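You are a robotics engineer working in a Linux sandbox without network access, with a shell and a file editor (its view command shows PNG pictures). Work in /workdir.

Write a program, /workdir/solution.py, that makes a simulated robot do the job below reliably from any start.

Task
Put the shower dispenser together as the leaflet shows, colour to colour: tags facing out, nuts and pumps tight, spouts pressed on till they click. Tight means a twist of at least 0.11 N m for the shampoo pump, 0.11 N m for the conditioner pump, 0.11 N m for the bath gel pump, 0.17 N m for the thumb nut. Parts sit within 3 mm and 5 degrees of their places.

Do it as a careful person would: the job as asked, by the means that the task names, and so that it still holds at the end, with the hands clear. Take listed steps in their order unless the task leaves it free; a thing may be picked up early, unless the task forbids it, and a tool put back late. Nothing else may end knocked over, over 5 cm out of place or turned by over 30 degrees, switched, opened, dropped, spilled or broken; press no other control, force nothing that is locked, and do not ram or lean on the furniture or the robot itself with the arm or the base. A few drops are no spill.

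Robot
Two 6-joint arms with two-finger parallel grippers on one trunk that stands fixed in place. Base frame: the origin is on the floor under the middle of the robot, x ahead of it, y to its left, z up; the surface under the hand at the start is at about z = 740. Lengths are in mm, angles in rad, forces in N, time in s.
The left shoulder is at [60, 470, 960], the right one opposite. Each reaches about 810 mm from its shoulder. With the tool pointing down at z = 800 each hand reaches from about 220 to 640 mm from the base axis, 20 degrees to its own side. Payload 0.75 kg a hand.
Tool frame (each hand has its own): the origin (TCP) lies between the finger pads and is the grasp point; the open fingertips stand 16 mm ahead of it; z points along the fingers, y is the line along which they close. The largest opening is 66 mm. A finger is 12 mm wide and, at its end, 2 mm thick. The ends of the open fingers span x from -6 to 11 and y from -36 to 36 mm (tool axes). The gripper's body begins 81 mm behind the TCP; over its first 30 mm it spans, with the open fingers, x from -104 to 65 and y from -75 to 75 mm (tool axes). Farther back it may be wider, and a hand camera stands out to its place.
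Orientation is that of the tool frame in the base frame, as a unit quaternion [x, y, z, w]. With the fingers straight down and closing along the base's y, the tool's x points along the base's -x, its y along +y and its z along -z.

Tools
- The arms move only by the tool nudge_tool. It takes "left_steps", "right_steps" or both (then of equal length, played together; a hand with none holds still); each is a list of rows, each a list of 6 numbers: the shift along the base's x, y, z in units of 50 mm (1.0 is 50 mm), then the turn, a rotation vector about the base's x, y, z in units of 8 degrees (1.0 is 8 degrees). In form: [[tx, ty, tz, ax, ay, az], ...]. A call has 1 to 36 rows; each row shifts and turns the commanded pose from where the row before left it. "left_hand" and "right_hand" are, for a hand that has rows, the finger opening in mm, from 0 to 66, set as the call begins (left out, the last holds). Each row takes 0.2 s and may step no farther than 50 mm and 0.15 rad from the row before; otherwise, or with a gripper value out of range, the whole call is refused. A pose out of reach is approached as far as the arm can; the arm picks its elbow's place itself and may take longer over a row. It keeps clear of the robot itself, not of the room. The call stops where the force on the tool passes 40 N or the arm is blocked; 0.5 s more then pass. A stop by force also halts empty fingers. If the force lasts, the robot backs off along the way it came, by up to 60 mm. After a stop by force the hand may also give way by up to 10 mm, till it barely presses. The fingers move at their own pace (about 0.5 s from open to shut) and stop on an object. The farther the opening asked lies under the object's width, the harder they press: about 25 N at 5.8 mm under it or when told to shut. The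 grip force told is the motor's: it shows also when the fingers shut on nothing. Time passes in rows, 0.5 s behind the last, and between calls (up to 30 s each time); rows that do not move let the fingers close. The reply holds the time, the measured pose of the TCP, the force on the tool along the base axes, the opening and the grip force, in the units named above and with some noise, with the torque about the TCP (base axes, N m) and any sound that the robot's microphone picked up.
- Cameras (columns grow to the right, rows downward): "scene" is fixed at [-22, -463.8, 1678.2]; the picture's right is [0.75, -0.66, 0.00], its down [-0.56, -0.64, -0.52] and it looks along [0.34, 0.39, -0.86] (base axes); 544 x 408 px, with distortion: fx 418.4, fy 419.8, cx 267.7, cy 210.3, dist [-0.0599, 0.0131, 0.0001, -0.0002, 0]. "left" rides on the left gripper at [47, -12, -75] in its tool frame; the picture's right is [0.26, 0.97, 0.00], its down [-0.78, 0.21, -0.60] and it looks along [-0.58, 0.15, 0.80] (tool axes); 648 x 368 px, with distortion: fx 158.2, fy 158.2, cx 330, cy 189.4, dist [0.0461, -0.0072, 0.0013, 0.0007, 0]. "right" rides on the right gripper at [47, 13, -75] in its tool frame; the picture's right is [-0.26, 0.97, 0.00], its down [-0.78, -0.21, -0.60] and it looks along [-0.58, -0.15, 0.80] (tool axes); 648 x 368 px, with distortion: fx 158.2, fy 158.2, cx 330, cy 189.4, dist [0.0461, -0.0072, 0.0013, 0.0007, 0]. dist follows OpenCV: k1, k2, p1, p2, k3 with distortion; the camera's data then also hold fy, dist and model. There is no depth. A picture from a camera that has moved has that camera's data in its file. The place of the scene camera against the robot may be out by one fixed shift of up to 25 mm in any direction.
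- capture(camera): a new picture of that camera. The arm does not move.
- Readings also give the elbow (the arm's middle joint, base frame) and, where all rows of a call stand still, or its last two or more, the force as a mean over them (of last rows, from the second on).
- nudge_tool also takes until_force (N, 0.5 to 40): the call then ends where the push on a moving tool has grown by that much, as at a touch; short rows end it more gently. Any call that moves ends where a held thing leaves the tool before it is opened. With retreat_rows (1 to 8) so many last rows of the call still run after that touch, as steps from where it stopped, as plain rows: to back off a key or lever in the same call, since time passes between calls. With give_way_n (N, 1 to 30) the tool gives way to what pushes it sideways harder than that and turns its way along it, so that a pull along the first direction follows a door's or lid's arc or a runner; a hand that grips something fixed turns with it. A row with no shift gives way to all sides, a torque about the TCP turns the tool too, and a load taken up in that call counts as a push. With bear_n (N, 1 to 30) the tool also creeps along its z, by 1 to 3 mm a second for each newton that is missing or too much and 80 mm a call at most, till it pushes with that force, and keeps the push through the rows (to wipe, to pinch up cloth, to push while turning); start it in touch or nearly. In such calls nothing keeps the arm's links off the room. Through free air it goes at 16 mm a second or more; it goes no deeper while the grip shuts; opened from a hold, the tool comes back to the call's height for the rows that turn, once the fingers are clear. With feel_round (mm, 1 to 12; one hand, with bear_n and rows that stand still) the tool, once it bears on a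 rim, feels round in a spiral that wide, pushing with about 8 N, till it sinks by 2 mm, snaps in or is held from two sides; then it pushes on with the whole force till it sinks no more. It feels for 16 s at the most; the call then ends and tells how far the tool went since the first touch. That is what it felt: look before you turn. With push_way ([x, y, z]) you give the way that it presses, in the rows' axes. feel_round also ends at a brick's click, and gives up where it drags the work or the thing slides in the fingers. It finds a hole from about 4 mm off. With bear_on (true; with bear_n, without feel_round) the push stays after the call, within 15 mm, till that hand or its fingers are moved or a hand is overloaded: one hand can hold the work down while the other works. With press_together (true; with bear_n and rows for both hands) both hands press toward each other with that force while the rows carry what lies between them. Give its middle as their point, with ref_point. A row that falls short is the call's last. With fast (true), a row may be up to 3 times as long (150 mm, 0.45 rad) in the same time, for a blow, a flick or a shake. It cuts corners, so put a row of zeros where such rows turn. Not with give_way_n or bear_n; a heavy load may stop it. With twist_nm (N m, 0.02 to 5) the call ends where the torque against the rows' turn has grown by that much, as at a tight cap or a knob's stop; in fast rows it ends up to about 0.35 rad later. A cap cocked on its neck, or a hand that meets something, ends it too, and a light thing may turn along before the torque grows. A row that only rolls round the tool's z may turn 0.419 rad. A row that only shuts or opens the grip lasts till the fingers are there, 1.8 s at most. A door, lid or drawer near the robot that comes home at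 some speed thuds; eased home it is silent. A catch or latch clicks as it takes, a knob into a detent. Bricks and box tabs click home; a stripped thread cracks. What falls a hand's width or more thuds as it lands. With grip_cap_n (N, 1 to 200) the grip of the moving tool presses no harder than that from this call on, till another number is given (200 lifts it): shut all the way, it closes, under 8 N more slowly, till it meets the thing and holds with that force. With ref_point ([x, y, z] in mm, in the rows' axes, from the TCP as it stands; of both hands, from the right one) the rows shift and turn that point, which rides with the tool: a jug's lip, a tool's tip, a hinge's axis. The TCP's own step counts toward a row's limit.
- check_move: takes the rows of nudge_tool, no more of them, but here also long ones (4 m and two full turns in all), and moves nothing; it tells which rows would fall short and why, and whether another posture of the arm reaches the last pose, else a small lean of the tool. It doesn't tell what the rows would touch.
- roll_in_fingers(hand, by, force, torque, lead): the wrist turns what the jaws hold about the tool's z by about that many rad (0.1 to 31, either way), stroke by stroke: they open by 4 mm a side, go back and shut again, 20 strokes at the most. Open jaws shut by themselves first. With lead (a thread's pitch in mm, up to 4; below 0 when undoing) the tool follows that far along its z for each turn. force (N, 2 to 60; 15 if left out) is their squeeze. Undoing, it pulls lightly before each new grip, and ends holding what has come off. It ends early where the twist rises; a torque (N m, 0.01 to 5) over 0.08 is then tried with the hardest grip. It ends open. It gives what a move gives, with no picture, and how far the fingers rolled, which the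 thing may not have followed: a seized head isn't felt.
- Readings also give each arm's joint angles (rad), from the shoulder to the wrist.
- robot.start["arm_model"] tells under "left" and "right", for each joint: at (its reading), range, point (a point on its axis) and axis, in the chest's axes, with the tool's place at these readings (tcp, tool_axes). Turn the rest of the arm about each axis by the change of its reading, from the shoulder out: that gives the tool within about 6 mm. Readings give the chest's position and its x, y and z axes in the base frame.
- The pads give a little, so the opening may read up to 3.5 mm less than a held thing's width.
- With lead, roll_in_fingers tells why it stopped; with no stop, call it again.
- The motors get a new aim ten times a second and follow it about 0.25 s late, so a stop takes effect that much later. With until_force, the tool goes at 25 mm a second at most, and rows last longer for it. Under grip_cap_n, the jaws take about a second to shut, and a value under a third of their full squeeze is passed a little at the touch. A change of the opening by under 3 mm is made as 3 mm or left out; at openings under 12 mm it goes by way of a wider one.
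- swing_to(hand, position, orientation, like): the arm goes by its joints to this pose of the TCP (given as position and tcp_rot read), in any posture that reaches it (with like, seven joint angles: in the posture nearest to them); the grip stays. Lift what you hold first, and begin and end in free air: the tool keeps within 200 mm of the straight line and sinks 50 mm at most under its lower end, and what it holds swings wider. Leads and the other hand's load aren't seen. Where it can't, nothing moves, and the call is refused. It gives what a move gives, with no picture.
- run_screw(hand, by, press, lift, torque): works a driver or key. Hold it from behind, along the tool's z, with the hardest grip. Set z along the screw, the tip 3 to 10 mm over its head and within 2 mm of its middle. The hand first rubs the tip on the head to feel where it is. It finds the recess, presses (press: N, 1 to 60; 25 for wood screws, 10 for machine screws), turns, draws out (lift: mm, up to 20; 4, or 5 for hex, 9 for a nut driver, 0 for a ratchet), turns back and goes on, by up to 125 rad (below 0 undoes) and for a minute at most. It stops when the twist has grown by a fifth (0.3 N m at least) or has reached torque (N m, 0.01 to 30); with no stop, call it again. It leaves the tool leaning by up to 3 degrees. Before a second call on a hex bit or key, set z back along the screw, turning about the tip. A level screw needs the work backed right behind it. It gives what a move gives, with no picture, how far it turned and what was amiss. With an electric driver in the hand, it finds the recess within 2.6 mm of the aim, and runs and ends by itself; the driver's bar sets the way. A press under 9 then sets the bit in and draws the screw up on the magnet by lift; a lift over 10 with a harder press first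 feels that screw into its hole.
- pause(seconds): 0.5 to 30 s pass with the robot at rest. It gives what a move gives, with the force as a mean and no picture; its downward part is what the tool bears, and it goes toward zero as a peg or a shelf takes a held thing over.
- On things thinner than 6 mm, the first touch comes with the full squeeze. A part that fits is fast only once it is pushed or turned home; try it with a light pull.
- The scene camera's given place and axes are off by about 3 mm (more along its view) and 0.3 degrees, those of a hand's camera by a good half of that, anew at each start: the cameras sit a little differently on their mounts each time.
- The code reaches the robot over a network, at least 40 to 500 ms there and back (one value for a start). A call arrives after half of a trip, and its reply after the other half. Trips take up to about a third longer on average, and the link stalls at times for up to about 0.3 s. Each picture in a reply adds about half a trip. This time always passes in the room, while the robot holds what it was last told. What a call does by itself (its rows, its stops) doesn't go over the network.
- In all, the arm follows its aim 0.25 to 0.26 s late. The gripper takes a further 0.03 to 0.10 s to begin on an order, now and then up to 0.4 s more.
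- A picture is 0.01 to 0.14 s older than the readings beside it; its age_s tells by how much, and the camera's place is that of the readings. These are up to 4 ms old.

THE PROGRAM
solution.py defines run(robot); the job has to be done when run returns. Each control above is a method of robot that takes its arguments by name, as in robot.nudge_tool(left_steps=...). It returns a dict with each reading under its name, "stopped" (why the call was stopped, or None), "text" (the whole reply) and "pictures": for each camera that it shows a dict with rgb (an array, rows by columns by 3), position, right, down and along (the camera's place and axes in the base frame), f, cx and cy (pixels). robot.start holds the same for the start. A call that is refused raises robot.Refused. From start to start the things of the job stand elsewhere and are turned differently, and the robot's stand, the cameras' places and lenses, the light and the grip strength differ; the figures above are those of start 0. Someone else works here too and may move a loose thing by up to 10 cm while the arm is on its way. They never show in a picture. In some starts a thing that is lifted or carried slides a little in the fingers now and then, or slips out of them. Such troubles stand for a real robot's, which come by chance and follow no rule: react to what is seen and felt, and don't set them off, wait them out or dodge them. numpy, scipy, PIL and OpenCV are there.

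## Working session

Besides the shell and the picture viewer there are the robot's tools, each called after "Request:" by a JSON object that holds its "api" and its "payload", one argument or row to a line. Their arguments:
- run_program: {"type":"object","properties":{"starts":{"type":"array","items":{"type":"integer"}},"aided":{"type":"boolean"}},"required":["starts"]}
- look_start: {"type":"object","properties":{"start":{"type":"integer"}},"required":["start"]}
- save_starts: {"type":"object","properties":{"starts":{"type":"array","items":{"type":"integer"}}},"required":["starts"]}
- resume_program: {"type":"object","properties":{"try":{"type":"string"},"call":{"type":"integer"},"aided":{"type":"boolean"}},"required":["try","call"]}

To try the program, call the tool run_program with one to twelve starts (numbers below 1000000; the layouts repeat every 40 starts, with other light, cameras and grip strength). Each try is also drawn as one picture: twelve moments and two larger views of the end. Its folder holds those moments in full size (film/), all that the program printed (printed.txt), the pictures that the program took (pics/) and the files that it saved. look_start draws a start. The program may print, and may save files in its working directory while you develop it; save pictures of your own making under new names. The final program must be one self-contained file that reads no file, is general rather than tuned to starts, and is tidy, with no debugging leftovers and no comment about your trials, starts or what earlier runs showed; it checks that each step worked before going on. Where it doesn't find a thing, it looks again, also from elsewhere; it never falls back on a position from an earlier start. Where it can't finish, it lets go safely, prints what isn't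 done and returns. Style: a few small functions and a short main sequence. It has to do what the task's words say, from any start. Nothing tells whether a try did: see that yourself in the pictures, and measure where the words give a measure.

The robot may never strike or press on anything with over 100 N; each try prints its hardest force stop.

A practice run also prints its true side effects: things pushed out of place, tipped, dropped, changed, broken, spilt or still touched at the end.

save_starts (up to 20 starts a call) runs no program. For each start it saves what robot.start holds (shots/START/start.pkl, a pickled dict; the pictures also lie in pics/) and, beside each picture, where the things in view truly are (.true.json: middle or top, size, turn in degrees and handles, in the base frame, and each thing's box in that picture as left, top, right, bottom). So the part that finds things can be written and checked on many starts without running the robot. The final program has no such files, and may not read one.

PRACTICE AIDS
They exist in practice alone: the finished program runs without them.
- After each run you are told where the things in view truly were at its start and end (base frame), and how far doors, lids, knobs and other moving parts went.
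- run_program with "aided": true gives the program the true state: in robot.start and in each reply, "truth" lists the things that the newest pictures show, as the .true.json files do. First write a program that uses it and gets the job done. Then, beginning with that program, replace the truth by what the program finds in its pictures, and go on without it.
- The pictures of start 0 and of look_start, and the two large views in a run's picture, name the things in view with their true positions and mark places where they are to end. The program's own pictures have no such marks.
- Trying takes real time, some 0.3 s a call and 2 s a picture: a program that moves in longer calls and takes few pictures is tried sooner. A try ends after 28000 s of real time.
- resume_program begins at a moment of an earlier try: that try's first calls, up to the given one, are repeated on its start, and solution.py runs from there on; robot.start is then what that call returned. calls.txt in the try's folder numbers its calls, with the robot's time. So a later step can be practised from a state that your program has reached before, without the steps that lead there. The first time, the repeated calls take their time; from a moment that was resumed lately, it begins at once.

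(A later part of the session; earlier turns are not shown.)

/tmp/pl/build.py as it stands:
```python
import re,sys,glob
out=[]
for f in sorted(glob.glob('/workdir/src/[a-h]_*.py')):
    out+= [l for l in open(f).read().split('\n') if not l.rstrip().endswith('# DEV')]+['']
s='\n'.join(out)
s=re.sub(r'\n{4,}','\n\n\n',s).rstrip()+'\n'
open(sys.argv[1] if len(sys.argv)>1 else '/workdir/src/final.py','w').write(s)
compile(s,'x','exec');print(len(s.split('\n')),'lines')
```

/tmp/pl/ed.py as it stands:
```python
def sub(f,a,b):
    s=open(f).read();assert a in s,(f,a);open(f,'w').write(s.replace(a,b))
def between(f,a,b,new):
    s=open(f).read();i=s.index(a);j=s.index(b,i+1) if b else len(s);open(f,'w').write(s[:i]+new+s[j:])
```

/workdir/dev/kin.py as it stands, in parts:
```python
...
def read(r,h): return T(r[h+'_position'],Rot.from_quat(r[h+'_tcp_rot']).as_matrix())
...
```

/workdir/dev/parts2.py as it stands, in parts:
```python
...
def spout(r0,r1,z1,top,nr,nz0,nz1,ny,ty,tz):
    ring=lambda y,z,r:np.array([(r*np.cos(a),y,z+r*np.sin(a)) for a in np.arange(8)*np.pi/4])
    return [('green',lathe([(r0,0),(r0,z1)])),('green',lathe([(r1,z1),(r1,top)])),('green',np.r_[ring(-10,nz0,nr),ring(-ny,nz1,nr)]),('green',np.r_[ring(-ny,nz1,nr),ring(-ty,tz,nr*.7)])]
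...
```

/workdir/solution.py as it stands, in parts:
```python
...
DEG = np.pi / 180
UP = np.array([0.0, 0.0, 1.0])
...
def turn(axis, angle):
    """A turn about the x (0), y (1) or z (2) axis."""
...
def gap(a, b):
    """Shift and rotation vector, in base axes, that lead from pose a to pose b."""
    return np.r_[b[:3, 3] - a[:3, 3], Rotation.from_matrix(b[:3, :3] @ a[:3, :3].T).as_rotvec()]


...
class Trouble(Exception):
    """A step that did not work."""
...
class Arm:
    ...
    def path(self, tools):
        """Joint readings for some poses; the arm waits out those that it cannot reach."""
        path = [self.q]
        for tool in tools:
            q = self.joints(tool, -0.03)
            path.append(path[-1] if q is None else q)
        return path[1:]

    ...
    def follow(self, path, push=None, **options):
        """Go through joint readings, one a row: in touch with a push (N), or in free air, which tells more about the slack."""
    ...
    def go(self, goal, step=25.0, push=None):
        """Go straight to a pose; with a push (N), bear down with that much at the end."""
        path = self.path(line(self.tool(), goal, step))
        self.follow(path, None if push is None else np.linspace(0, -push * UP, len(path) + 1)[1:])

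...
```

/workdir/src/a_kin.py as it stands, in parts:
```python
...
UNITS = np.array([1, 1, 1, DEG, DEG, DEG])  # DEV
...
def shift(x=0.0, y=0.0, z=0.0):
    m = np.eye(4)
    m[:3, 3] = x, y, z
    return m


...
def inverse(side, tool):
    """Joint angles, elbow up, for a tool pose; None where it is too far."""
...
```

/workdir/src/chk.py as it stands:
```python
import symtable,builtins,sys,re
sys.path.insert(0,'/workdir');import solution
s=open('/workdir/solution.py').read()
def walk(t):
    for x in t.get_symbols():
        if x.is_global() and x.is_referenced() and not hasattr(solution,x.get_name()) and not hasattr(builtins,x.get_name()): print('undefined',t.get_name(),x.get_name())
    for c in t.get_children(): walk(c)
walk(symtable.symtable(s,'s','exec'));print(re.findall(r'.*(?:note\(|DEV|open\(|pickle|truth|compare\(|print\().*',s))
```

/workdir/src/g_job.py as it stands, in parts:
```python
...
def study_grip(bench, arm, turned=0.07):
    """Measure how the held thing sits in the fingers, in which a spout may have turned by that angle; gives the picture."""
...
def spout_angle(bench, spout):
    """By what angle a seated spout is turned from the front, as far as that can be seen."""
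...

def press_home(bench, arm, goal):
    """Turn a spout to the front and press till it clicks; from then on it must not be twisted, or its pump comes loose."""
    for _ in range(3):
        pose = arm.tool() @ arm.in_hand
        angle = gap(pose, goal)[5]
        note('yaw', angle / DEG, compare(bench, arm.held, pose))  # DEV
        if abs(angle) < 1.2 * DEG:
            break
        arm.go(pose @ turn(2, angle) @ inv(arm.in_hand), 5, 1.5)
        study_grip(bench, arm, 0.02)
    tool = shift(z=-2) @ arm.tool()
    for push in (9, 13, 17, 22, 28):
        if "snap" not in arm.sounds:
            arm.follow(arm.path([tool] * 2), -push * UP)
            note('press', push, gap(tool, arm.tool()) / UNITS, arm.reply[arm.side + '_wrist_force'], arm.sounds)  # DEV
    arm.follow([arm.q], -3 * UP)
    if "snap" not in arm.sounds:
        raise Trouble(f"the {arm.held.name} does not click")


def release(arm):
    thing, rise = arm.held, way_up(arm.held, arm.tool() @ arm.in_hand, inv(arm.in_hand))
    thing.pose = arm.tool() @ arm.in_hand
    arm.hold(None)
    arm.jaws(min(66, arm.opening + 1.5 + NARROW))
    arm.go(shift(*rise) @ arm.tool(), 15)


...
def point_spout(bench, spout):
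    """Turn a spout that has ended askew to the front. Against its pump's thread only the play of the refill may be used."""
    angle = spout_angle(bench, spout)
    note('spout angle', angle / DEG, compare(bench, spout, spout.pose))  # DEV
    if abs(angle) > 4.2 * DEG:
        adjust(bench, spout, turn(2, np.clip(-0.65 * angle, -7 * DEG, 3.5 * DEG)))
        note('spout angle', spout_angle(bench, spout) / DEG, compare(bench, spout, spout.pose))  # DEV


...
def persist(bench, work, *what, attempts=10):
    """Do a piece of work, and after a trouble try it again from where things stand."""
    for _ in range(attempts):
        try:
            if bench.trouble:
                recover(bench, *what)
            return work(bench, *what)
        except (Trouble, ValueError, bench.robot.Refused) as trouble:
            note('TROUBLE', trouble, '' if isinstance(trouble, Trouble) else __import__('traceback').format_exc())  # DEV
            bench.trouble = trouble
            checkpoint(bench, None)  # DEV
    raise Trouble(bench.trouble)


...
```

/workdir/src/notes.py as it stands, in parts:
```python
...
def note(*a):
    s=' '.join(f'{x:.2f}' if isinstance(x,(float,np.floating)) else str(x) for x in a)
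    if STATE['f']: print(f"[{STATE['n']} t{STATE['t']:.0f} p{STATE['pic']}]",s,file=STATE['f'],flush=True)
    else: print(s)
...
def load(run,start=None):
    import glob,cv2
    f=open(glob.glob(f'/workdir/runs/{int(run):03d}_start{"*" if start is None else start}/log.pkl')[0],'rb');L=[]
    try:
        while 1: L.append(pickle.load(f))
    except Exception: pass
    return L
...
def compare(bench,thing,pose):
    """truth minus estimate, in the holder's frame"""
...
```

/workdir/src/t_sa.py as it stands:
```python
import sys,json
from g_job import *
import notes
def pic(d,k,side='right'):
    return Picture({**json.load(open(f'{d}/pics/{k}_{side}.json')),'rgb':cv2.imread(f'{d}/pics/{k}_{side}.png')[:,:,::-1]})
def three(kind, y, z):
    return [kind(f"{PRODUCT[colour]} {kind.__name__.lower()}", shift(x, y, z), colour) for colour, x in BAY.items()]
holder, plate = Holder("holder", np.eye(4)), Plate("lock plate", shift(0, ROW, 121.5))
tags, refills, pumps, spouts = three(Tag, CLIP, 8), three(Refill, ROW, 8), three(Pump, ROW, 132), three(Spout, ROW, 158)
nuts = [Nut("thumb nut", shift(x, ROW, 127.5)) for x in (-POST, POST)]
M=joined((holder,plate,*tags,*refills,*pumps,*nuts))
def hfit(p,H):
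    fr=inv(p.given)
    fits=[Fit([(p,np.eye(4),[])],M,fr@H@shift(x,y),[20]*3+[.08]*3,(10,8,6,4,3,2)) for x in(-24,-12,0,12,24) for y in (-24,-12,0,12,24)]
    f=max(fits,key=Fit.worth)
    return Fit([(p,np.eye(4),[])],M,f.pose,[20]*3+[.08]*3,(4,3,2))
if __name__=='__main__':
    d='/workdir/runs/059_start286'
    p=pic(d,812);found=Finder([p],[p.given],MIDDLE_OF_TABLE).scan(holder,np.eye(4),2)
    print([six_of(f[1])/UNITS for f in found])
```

```bash
cd /workdir/src; export OMP_NUM_THREADS=1; cat > t_pr2.py <<'E'
import notes,re,sys,glob,numpy as np
for d in sorted(glob.glob('/workdir/runs/05[468]_start*')):
    run,s=int(d[-12:-9]),d.split('start')[1]
    try: L=notes.load(run,s);txt=open(d+'/notes.txt').read().split('\n')
    except Exception as e: continue
    name=None;ns=[]
    for l in txt:
        if '=====' in l: name=l.split('===== ')[1].split(' real')[0]
        if '] press ' in l: ns.append(int(l[1:].split()[0]))
        if '] placed' in l and ns:
            out=[]
            for k in [ns[0]-1]+ns+[ns[-1]+1,ns[-1]+2,ns[-1]+3]:
                T=L[k]['r'].get('truth');T=T['things'] if isinstance(T,dict) else (T or []);y={t['name']:t['yaw'] for t in T}
                try: out.append(f"{(y[name]-y['dispenser holder']+180)%360-180:.0f}/{(y.get(name.replace('spout','refill'),np.nan)-y['dispenser holder']+90)%180-90:.0f}")
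                except KeyError: out.append('-')
            print(s,name[:4],out[0],'|',*out[1:-3],'|',*out[-3:]);ns=[]
        if 'TROUBLE' in l: ns=[]
E
timeout 500 python3 t_pr2.py
```

```text
131 sham 1/89 | 1/89 | 1/89 1/89 1/89
131 cond -1/-1 | -1/-1 -1/-1 | -1/-1 -1/-1 -1/-1
131 bath 0/88 | -1/88 | -1/88 -1/88 -1/88
132 bath -1/-90 | -2/-90 | -2/-90 -2/-90 -2/-90
132 cond 1/88 | 1/88 | 1/88 1/88 1/88
132 sham 1/89 | 0/89 | 0/89 0/89 1/-90
133 cond -3/88 | -3/89 | -3/89 -3/89 -3/89
133 bath 3/-2 | 3/-2 | 3/-2 3/-2 3/-2
133 sham 0/-90 | 0/-90 | 0/89 0/89 0/89
134 sham -2/88 | -2/88 | -2/88 -2/88 -2/88
134 cond 1/-2 | 1/-2 | 1/-2 1/-2 1/-2
134 bath 0/89 | 0/89 | 0/89 0/89 0/89
135 sham 1/-1 | 1/-1 | 1/-1 1/-1 1/-1
135 cond 0/-1 | 0/-1 | 0/-1 0/-1 0/-1
135 bath 1/-1 | 1/-1 | 1/-1 1/-1 1/-1
136 sham 2/88 | 2/88 1/88 1/88 | 1/88 1/88 1/88
136 cond 0/-1 | 0/-1 | 0/-1 0/-1 0/-1
136 bath 1/89 | 1/89 | 1/89 1/89 1/89
137 sham -3/89 | -3/89 -2/89 -1/89 | -1/89 -1/-90 -1/-90
137 cond -1/-2 | -1/-2 -1/-2 | -1/-2 -1/-2 -1/-2
137 bath -2/89 | -2/89 -2/89 -2/89 | -2/89 -2/89 -2/89
138 sham 2/0 | 2/0 | 2/0 2/0 2/0
138 cond 1/-90 | 1/-90 | 1/-90 1/-90 1/-90
138 bath 1/-90 | 1/-90 1/-90 1/-90 | 2/-90 2/-90 2/-90
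139 sham -3/-1 | -3/-1 | -4/-1 -4/-1 -4/-1
139 cond -2/-2 | -2/-2 -2/-2 -2/-1 | -2/-1 -1/-1 -1/-1
139 bath -2/88 | -2/88 -2/88 -2/88 -2/88 | -2/88 -2/88 -2/88
140 bath 3/88 | 3/88 | 3/88 3/88 3/88
140 cond 2/-90 | 3/-90 3/-90 | 4/-90 4/-90 4/-90
140 sham 1/88 | 1/88 | 1/88 1/88 1/88
194 sham -1/-90 | -1/-90 -1/-90 0/-90 | 0/-90 0/-90 0/-90
194 cond -2/-1 | -2/-1 | -2/-1 -2/-1 -2/-1
194 bath 2/88 | 1/88 | 1/88 2/88 2/88
198 cond 2/-1 | 2/-1 | 2/-1 2/-1 2/-1
198 bath 0/-90 | 0/-90 | 0/-90 0/-90 0/-90
198 sham -1/0 | -1/0 -1/0 -1/0 -1/0 -1/0 | -1/0 -1/0 -1/0
205 sham 0/89 | 0/-90 | 0/-90 0/-90 0/-90
205 cond 0/-1 | 0/-1 | 0/-1 0/-1 0/-1
205 bath -1/89 | -1/89 | -1/89 -1/89 -1/89
207 sham 1/0 | 1/0 | 1/0 1/0 1/0
207 cond -4/0 | -5/0 -5/0 -5/0 | -5/0 -5/0 -5/0
207 bath 1/-1 | 1/-1 | 1/-1 1/-1 1/-1
208 sham 0/89 | 0/89 0/-90 1/-90 | 0/-90 1/-90 1/-90
208 cond 1/89 | 1/89 1/89 | 1/89 1/89 1/89
208 bath 0/89 | 1/89 | 1/89 1/89 1/89
209 bath 1/0 | 1/0 | 2/0 1/0 2/0
209 cond 3/-2 | 3/-2 | 3/-2 3/-2 3/-2
209 sham -1/-1 | -1/-1 | -2/-1 -1/-1 -1/-1
210 sham 2/-2 | 2/-2 2/-2 2/-2 | 2/-2 2/-2 2/-2
210 cond 3/-1 | 3/-1 | 3/-1 3/-1 3/-1
210 bath 1/89 | 1/89 | 1/89 1/89 1/89
221 cond 1/-1 | 2/-1 2/-1 | 2/-1 2/-1 2/-1
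221 sham 0/-1 | 0/-1 | 0/-1 0/-1 0/-1
221 bath 1/-2 | 1/-2 1/-2 1/-1 | 1/-1 1/-1 1/-1
224 sham 0/-90 | 0/-90 | 0/-90 0/-90 0/-90
224 cond -2/1 | -2/0 | -3/0 -3/0 -3/0
224 bath 0/89 | 0/89 | 1/89 1/89 1/89
225 sham 0/-90 | -1/-90 -1/89 | -1/89 -1/89 -1/-90
225 cond -3/-2 | -3/-2 -3/-1 | -3/-1 -3/-1 -3/-1
225 bath -2/89 | -2/89 -2/89 | -2/89 -2/89 -2/89
226 bath 1/89 | 2/-90 2/-89 1/-89 2/-89 | 2/-89 1/-89 1/-89
226 cond 0/-90 | 0/-90 | 0/-90 0/-90 0/-90
226 sham 0/0 | 0/0 | -1/0 -1/0 -1/0
228 sham -3/-90 | -3/-90 -3/-90 -3/-90 | -3/-90 -3/-90 -3/-90
228 cond 0/-1 | -1/-1 | -1/-1 -1/-1 -1/-1
228 bath -1/-2 | -1/-2 -1/-2 -1/-2 -1/-2 | -1/-1 -1/-1 -1/-1
240 bath 3/88 | 3/88 3/88 | 4/89 4/89 4/89
240 sham -1/89 | -1/89 | -1/89 -1/89 -1/89
240 cond 3/-89 | 3/-89 3/-90 4/-90 3/-90 3/-90 | 3/-90 3/-90 3/-90
241 bath 0/88 | 0/88 0/89 | 0/89 0/89 0/89
241 cond -2/89 | -2/89 -2/89 -2/89 -2/89 | -2/89 -2/89 -2/89
241 sham -1/89 | -1/89 | -1/89 -1/89 -2/87
262 sham 1/-1 | 1/-1 | 1/-1 1/-1 1/-1
262 cond 3/-90 | 3/-90 | 3/-90 3/-90 3/-90
262 bath 1/-90 | 2/-90 2/-90 2/-89 3/-89 | 3/-89 3/-89 3/-89
264 sham 2/-1 | 2/-1 2/-1 | 2/-1 2/-1 2/-1
264 cond 0/-1 | 0/-1 0/-1 0/-1 0/-1 0/-1 | 0/-1 0/-1 0/-1
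264 bath -1/88 | -2/88 | -2/88 -2/88 -2/88
267 sham 0/0 | 0/0 0/0 | 0/0 0/0 0/0
267 bath 1/-1 | 1/-1 | 1/-1 1/-1 1/-1
267 cond -1/88 | 0/88 0/88 -1/88 | -1/88 -1/88 -1/88
269 sham -1/0 | -2/0 | -2/0 -2/0 -2/0
269 cond -2/-1 | -2/-1 | -2/-1 -2/-1 -2/-1
269 bath -2/-1 | -2/-1 | -2/-1 -2/-1 -2/-1
270 sham 1/-2 | 1/-2 1/-1 | 1/-1 1/-2 1/-2
270 cond -3/88 | -3/88 | -3/87 -3/87 -3/87
272 sham -3/88 | -3/88 -3/88 -3/88 -3/88 | -3/88 -3/88 -3/88
272 cond 0/88 | 0/88 | 0/88 0/88 0/88
272 bath -1/-2 | 0/-2 | 0/-2 0/-2 0/-2
273 sham 3/2 | 3/2 | 3/2 3/2 3/2
273 cond 0/-1 | 0/-1 0/-1 0/-1 | 0/-1 0/-1 0/-1
273 bath 0/89 | 0/89 0/89 | 0/89 0/89 0/89
275 bath 1/88 | 1/88 | 1/88 1/88 1/88
275 cond 0/-90 | 0/89 | 0/89 0/89 0/89
275 sham -1/-1 | -1/-1 | -1/-1 -1/-1 -1/-1
276 sham 1/-1 | 1/-1 1/-1 1/-1 | 1/-1 1/-1 1/-1
276 cond -1/-2 | -1/-2 -1/-2 | -1/-2 -1/-2 -1/-2
276 bath 0/-3 | 0/-3 0/-2 0/-2 0/-2 | 0/-2 0/-2 0/-2
```

```bash
cd /workdir/src; export OMP_NUM_THREADS=1; sed -n 228,246p ../runs/059_start283/calls.txt | tr '\n' ';'; echo; sed -n 1,36p e_plan.py; grep -n "def takes" -B32 -A22 e_plan.py; grep -n "class Plate(" -A10 b_models.py; sed -n 96,175p d_arm.py; cat > t_283.py <<'E'
from t_sa import *
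d='/workdir/runs/059_start283'
m=shift(47,-12,-75);m[:3,:3]=np.array([[.26,.97,0],[-.78,.21,-.6],[-.58,.15,.8]]).T
for k in (273,313,316,330,343,356,368):
    p=pic(d,k,'left');t=p.given@inv(m);print(k,t[:3,3].round(),'x',t[:3,0].round(2),'y',t[:3,1].round(2),'z',t[:3,2].round(2),inverse('left',t))
E
python3 t_283.py
```

```text
228 373.4 s capture;229 374.8 s nudge_tool;230 376.8 s nudge_tool;231 376.9 s capture;232 381.0 s nudge_tool;233 381.1 s capture;234 382.3 s nudge_tool;235 383.6 s nudge_tool;236 384.6 s nudge_tool;237 385.8 s nudge_tool;238 387.4 s nudge_tool;239 387.5 s capture;240 390.5 s nudge_tool;241 391.7 s nudge_tool;242 393.4 s nudge_tool;243 395.3 s nudge_tool;244 395.4 s capture;245 397.9 s nudge_tool;246 398.0 s capture;
from d_arm import *  # DEV

# ---------------------------------------------------------------- keeping clear

GRIPPER_BLOCKS = ((-19, 19, -75.5, 75.5, -99, -78), (-36, 19, -21, 21, -135, -88), (-112, -60, -25, 25, -136, -94),
                  (-60, -36, -12, 12, -135, -114), (19, 66, -28, 28, -94, -69), (-32, 32, -32, 32, -200, -135))
ROBOT_BASE = (-300, 168, -650, 650, 0, 833, 0)
BASE_MARGIN, MARGIN = 11.0, np.array([0.1, 0.035, 0.1, 0.1, 0.08, 0.1])
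PARKED_HAND = {"left": (120, 390, 390, 600, 1070, 1400, 0), "right": (120, 390, -600, -390, 1070, 1400, 0)}


def skin(corners, step=9.0):
    """Points all over the hull of some corners."""
    points = []
    for a, b, c in corners[ConvexHull(corners).simplices]:
        n = int(max(norm(a - b), norm(b - c), norm(c - a)) / step) + 1
        points += [a + (b - a) * i / n + (c - a) * j / n for i in range(n + 1) for j in range(n + 1 - i)]
    points = np.r_[corners, points]
    return points[np.unique((points / step * 1.3).round(), axis=0, return_index=True)[1]]


@lru_cache(None)
def gripper_skin(opening):
    wedge = np.r_[box(-4, 9, 0, 2.5, 16, 16), box(26, 26, 6, 29, -43, -56), box(-29, -29, 6, 29, -50, -58), box(-19, 19, 7, 28, -76, -76)]
    pair = [skin((wedge + [0, opening / 2, 0]) * [1, s, 1], 6.0) for s in (-1, 1)]
    return np.vstack(pair + [skin(box(*block), 12.0) for block in GRIPPER_BLOCKS])


def in_reach(arm, tool):
    return norm(tool[:3, 3] - tool[:3, 2] * HAND - SHOULDER[arm.side]) < UPPER + FOREARM


def leaning(tool):
    return 1.2 * np.arccos(min(1, -tool[2, 2]))


182-
183-def way_up(thing, pose, grip, ledges=()):
184-    """The rise from a grip that takes the fingers clear of the thing, and the thing clear of its ledges."""
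185-    return UP * max(thing.top(pose) - pose[2] @ grip[:, 3] + 45, max(ledges, default=0) + 20)
186-
187-
188-def ranked(room, holds, spare):
189-    """Those of some holds that an open hand can come to, each with its strain added, the cheapest first."""
190-    queue = [(hold.cost + leaning(hold.pose @ hold.grip) + 0.4, False, k) for k, hold in enumerate(holds)]
191-    heapify(queue)
192-    while queue:
193-        cost, final, k = heappop(queue)
194-        hold = holds[k]
195-        if final:
196-            yield hold._replace(cost=cost)
197-        else:
198-            strain = room.strain(hold.arm, hold.pose @ hold.grip, min(66, hold.width + spare), hold.way)
199-            if strain < np.inf:
200-                heappush(queue, (hold.cost + strain, True, k))
201-
202-
203-def all_holds(arms, thing):
204-    return [Hold(cost, arm, grip, width) for (cost, grip, width), arm in product(thing.grips, arms)]
205-
206-
207-def fresh_holds(arms, thing):
208-    """All holds of a thing; those like one that has been chosen again and again cost more."""
209-    def repeats(hold):
210-        return sum(old.arm is hold.arm and norm((old.grip - hold.grip)[:3, :3]) < 0.5 for old in thing.tried)
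211-    return [hold._replace(cost=hold.cost + 1.5 * max(0, repeats(hold) - 1)) for hold in all_holds(arms, thing)]
212-
213-
214:def takes(room, holds, thing, pose):
215-    """Those of the holds by which a thing can be taken from a pose, from above or along the fingers.
216-
217-    A grip is made a little shallower where the fingertips would meet what the thing lies on.
218-    """
219-    pose = shift(z=max(0, TABLE - thing.bottom(pose))) @ pose
220-    options = []
221-    for hold, askew in product(holds, (0, *thing.askew) if thing.top(pose) < TABLE + 90 else [0]):
222-        tool = pose @ hold.grip @ PADS @ turn(0, askew * DEG) @ inv(PADS)
223-        if tool[2, 2] < -0.5 and in_reach(hold.arm, tool):
224-            half = min(66, hold.width + WIDE) / 2 + 2.5
225-            tips = apply(tool, box(-4, 9, -half, half, 16, 16)[::2]) + np.arange(thing.shallow + 1)[:, None, None] * UP
226-            free = np.minimum(room.distance(tips.reshape(-1, 3), cap=2).reshape(-1, 4), tips[:, :, 2] - TABLE).min(1)
227-            for rise in np.flatnonzero(free > 0.9)[:1]:
228-                grip = inv(pose) @ shift(z=rise) @ pose @ hold.grip
229-                first = Hold(hold.cost + rise ** 2 / 16 + abs(askew) / 4, hold.arm, grip, hold.width, shift(z=rise) @ tool @ inv(grip), way_up(thing, pose, grip))
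230-                options += [first] + [first._replace(cost=first.cost + 2, way=10 * UP - 55 * tool[:3, 2])] * int(tool[2, 2] > -0.95)
231-    return ranked(room, options, WIDE)
232-
233-
234-def puts(room, holds, thing, goal, ledges=()):
235-    """Those of the holds by which a thing can be put down at a goal, or in a pose that looks the same."""
236-    goals, ways = [goal @ spin for spin in thing.alike], [way_up(thing, goal, hold.grip, ledges) for hold in holds]
238:class Plate(Thing):
239-    shape = staticmethod(plate_shape)
240-    solids, alike, ledges, rests, faint = [(-142, 142, -22, 22, 0, 6, 0)], spins(2), [24.0], [shift(z=12), shift()], 0.25
241-    grips = grips((0, 0, 3), 44, (0, 180), 48) + sum((grips((x, 0, 4.5), 50, (90, 270), 32, 4) for x in (-PITCH / 2, PITCH / 2)), [])
242-
243-
244-class Nut(Thing):
245-    shape = staticmethod(nut_shape)
246-    solids, alike, ledges = [(0, 0, 0, 0, 0, 12, 12.5)], spins(18), [5.0]
247-    thread, pitch, twists, hold = 6.0, 1.0, (0.13, 0.23), (12, 24)
248-    on_rim, flip = shift(z=12) @ turn(1, 90 * DEG), shift(z=11.5) @ turn(0, np.pi)
    """Moves one arm through joint angles, allowing for the slack that friction leaves in each joint."""

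    def __init__(self, robot, side, calibration):
        self.robot, self.side, self.calibration = robot, side, calibration
        self.sounds, self.held, self.in_hand, self.parked = "", None, None, False
        self.take(robot.start)
        self.slack, self.slack_cov = np.ones((6, 2)), np.array([np.diag([0, 0.2]) ** 2] * 6)
        self.start_anew()
        self.mount = inv(forward(side, self.q)) @ Picture(robot.start["pictures"][side]).given
        self.pictures = 0

    def start_anew(self):
        """The robot has made the measured pose its commanded one."""
        self.aim, self.heading, self.slack[:, 0] = self.q + self.sag(self.q), np.zeros(6), 0
        self.slack_cov[:, 0, 0] += 0.003 ** 2
        self.bare_slack = self.slack.copy()

    def take(self, reply):
        side = self.side
        q = np.delete(reply[side + "_joint angles"], 2) * ([1] * 6 if side == "right" else [-1, 1, 1, -1, 1, -1])
        read = shift(*reply[side + "_position"])
        read[:3, :3] = Rotation.from_quat(reply[side + "_tcp_rot"]).as_matrix()
        fine = inverse(side, moved(read, gap(read, forward(side, q)) * [0, 0, 0, 0.5, 0.5, 0.5]))
        self.q = q if fine is None or abs(fine - q).max() > 0.05 else fine
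        self.opening, self.grip = reply[side + "_gripper_width"], reply[side + "_grasp_force"]
        self.reply, self.sounds = reply, self.sounds + str(reply.get("heard") or "")

    def tool(self, q=None):
        return self.calibration.tool(self.side, self.q if q is None else q)

    def joints(self, tool, margin=0.03):
        """The joint readings at which the tool truly has this pose; None where it cannot."""
        q = inverse(self.side, inv(self.calibration.trunk(self.side)) @ tool)
        if q is not None:
            q = q - self.calibration.bend(self.side, q - self.calibration.state(self.side)[0])
            if np.all((q > JOINT_LOW + margin) & (q < JOINT_HIGH - margin)):
                return q
        return None

    def path(self, tools):
        """Joint readings for some poses; the arm waits out those that it cannot reach."""
        path = [self.q]
        for tool in tools:
            q = self.joints(tool, -0.03)
            path.append(path[-1] if q is None else q)
        return path[1:]

    def play(self, q):
        return ([2.2, 10.5, 7.5, 2, 3.5, 3] + [0, 1.25, 0, 3, 3, 0] * abs(weight_torque(q))) / 1000

    def sag(self, q):
        return [0, -3.3, -1.2, -5, -5, 0] * weight_torque(q) / 1000

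    def aim_for(self, q):
        return q + self.sag(q) + self.slack[:, 0] + self.slack[:, 1] * self.heading * self.play(q)

    def send(self, aims, opening=None, **options):
        rows = []
        for a, b in zip([self.aim, *aims], aims):
            step = gap(forward(self.side, a), forward(self.side, b))
            only_rolls = abs(b - a)[:5].max() < 1e-6
            n = int(max(norm(step[:3]) / 49, norm(step[3:]) / (0.41 if only_rolls else 0.147))) + 1
            rows += [(step / n / [50, 50, 50, 8 * DEG, 8 * DEG, 8 * DEG]).tolist()] * n
        if opening is not None:
            options[self.side + "_hand"] = float(opening)
        for i in range(0, len(rows), 36):
            self.take(self.robot.nudge_tool(**{self.side + "_steps": rows[i:i + 36]}, **options))
            if self.reply["stopped"]:
                note('STOPPED', self.reply["stopped"])  # DEV
                self.start_anew()
                raise Stopped(f"the {self.side} arm was stopped: {self.reply['stopped']}")
        self.aim = np.array(aims[-1])
        if any(key.startswith(self.side + " hand out of reach") for key in self.reply):
            raise Trouble(f"the {self.side} arm fell short")

    def short_of(self, q):
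        """How far the tool stands beside or above where it would be at some joint readings."""
        x, y, z = gap(self.tool(q), self.tool())[:3]
        return norm([x, y, max(z, 0)])

273 [271. 262. 803.] x [-0.13  0.95  0.26] y [0.99 0.13 0.01] z [-0.02  0.26 -0.97] [-0.88  0.3   2.15  0.19  0.91  0.43]
313 [231. 286. 809.] x [0.92 0.37 0.01] y [ 0.37 -0.93  0.02] z [ 0.01 -0.03 -1.  ] [-0.82  0.05  2.49 -0.01  0.57  1.95]
316 [206. 306. 794.] x [-0.87  0.29  0.39] y [ 0.31  0.95 -0.02] z [-0.37  0.11 -0.92] [-0.7   0.26  2.34 -0.2   0.92 -0.22]
330 [207. 306. 794.] x [-0.81  0.28  0.5 ] y [ 0.31  0.95 -0.03] z [-0.48  0.14 -0.86] [-0.67  0.34  2.26 -0.22  1.05 -0.18]
343 [207. 305. 794.] x [-0.87  0.29  0.38] y [ 0.31  0.95 -0.02] z [-0.36  0.11 -0.93] [-0.7   0.25  2.34 -0.2   0.91 -0.23]
356 [207. 308. 795.] x [-0.87  0.3   0.37] y [ 0.31  0.95 -0.03] z [-0.36  0.1  -0.93] [-0.69  0.24  2.36 -0.2   0.9  -0.21]
368 [206. 306. 794.] x [-0.82  0.28  0.5 ] y [ 0.31  0.95 -0.02] z [-0.48  0.14 -0.87] [-0.67  0.33  2.27 -0.22  1.04 -0.19]
```

```bash
cd /workdir/src; export OMP_NUM_THREADS=1; cat > t_he.py <<'E'
import notes,glob,collections
C=collections.Counter();keys=None
for d in sorted(glob.glob('/workdir/runs/05[68]_start*')):
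    try: L=notes.load(int(d[-12:-9]),d.split('start')[1])
    except Exception: continue
    for l in L:
        if l['name']=='capture': keys=list(l['r'])
        if l['r'].get('heard'): C[l['name'],str(l['r']['heard'])[:60]]+=1
print(keys);[print(k,v) for k,v in C.most_common(30)]
E
python3 t_he.py; cat ed.py; grep -h "TROUBLE" ../runs/05[468]_*/notes.txt | sed 's/^\[[^]]*\] //; s/shampoo \|conditioner \|bath gel //; s/left \|right //g; s/row [0-9]*//' | cut -c1-110 | sort | uniq -c | sort -rn
```

```text
['stopped', 'text', 'taken', 'truth', 'pictures']
('nudge_tool', 'snap') 63
('nudge_tool', 'thud') 3
def sub(f,a,b):
    s=open(f).read();assert a in s,(f,a);open(f,'w').write(s.replace(a,b))
def between(f,a,b,new):
    s=open(f).read();i=s.index(a);j=s.index(b,i+1) if b else len(s);open(f,'w').write(s[:i]+new+s[j:])
     18 TROUBLE the arm was stopped: stopped in  (hand): the held thing the tool; the commanded pose is now the measur
     10 TROUBLE the thumb nut is not to be seen
      5 TROUBLE the pump is not to be seen
      5 TROUBLE the fingers did not shut as they should
      5 TROUBLE the arm was held up 
      4 TROUBLE the spout does not go in
      4 TROUBLE the spout does not click
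      4 TROUBLE the arm was stopped: stopped in  (hand): the force on the tool passed its limit at 40 N (the readings 
      4 TROUBLE the arm finds no clear way
      3 TROUBLE the thumb nut does not stay where it is seen
      3 TROUBLE the refill does not go in
      3 TROUBLE the pump does not go in
      3 TROUBLE the holder is not where it was
      3 TROUBLE the arm finds no clear way 
      2 TROUBLE the thumb nut is not between the fingers
      2 TROUBLE the spout does not go in 
      2 TROUBLE the arm was stopped: stopped in  (hand): the force on the tool passed its limit at 52 N (the readings 
      2 TROUBLE the arm was stopped: stopped in  (hand): the force on the tool passed its limit at 46 N (the readings 
      2 TROUBLE the arm was stopped: stopped in  (hand): the force on the tool passed its limit at 41 N (the readings 
      1 TROUBLE the tag does not stay where it is seen 
      1 TROUBLE the tag does not sit right
      1 TROUBLE the tag does not go in
      1 TROUBLE the refill does not go in 
      1 TROUBLE the pump is not between the fingers
      1 TROUBLE the pump does not sit right
      1 TROUBLE the pump does not go in 
      1 TROUBLE the fingers did not shut as they should 
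      1 TROUBLE the arm was stopped: stopped in  (hand): the force on the tool passed its limit at 63 N (the readings 
      1 TROUBLE the arm was stopped: stopped in  (hand): the force on the tool passed its limit at 58 N (the readings 
      1 TROUBLE the arm was stopped: stopped in  (hand): the force on the tool passed its limit at 54 N (the readings 
      1 TROUBLE the arm was stopped: stopped in  (hand): the force on the tool passed its limit at 42 N (the readings 
      1 TROUBLE the arm was stopped: stopped in  (hand): the arm was blocked; the commanded pose is now the measured o
```

```bash
cd /workdir/src; cat > e.py <<'E'
from ed import *
between('g_job.py','def press_home','def release','''def turn_to_front(bench, arm, goal):
    """Turn the held spout on its stem till it points as it should; gives the tool's pose."""
    for _ in range(3):
        pose = arm.tool() @ arm.in_hand
        angle = gap(pose, goal)[5]
        note('yaw', angle / DEG, compare(bench, arm.held, pose))  # DEV
        if abs(angle) < 1.2 * DEG:
            break
        arm.go(pose @ turn(2, angle) @ inv(arm.in_hand), 5, 1.5)
        study_grip(bench, arm, 0.02)
    return arm.tool()


def press_home(bench, arm, goal):
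    """Press a spout harder and harder till it clicks; from then on it must not be twisted, or its pump comes loose."""
    tool = turn_to_front(bench, arm, goal)
    for push in (9, 13, 17, 22, 28):
        if "snap" not in arm.sounds:
            arm.follow(arm.path([shift(z=-2) @ tool] * 2), -push * UP)
            note('press', push, gap(tool, arm.tool()) / UNITS, arm.reply[arm.side + '_wrist_force'], arm.sounds)  # DEV
        arm.follow([arm.q], -3 * UP)
        if "snap" in arm.sounds:
            return
        study_grip(bench, arm, 0.035)
        if abs(gap(arm.tool() @ arm.in_hand, goal)[5]) > 4 * DEG:
            tool = turn_to_front(bench, arm, goal)
    raise Trouble(f"the {arm.held.name} does not click")


''')
sub('g_job.py','''        note('spout angle', spout_angle(bench, spout) / DEG, compare(bench, spout, spout.pose))  # DEV
''','''        angle = spout_angle(bench, spout)
    if abs(angle) > 5 * DEG:
        print(f"Not done: the {spout.name} looks {abs(angle) / DEG:.0f} degrees askew.")
''')
sub('g_job.py','''            bench.trouble = trouble
''','''            print(f"Trouble: {trouble}.")
            bench.trouble = trouble
''')
E
python3 e.py; python3 build.py /workdir/solution.py; python3 chk.py; diff ../old/solution_v59.py ../solution.py; cp ../solution.py ../old/solution_v60.py; cd ..; python3 -c "import solution; print('ok')"
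```

```text
2459 lines
undefined top self
undefined top pose
['        print(f"Not done: the {spout.name} looks {abs(angle) / DEG:.0f} degrees askew.")', '            print(f"Trouble: {trouble}.")', '        print(f"Stopped: {trouble}. Not done:", ", ".join(part.name for part in chain(*bench.steps) if not part.done))', '            print(f"Not tidied up: {trouble}.")']
2067,2068c2067,2068
< def press_home(bench, arm, goal):
<     """Turn a spout to the front and press till it clicks; from then on it must not be twisted, or its pump comes loose."""
---
> def turn_to_front(bench, arm, goal):
>     """Turn the held spout on its stem till it points as it should; gives the tool's pose."""
2076c2076,2081
<     tool = shift(z=-2) @ arm.tool()
---
>     return arm.tool()
> 
> 
> def press_home(bench, arm, goal):
>     """Press a spout harder and harder till it clicks; from then on it must not be twisted, or its pump comes loose."""
>     tool = turn_to_front(bench, arm, goal)
2079,2082c2084,2091
<             arm.follow(arm.path([tool] * 2), -push * UP)
<     arm.follow([arm.q], -3 * UP)
<     if "snap" not in arm.sounds:
<         raise Trouble(f"the {arm.held.name} does not click")
---
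>             arm.follow(arm.path([shift(z=-2) @ tool] * 2), -push * UP)
>         arm.follow([arm.q], -3 * UP)
>         if "snap" in arm.sounds:
>             return
>         study_grip(bench, arm, 0.035)
>         if abs(gap(arm.tool() @ arm.in_hand, goal)[5]) > 4 * DEG:
>             tool = turn_to_front(bench, arm, goal)
>     raise Trouble(f"the {arm.held.name} does not click")
2136a2146,2148
>         angle = spout_angle(bench, spout)
>     if abs(angle) > 5 * DEG:
>         print(f"Not done: the {spout.name} looks {abs(angle) / DEG:.0f} degrees askew.")
2395a2408
>             print(f"Trouble: {trouble}.")
ok
```

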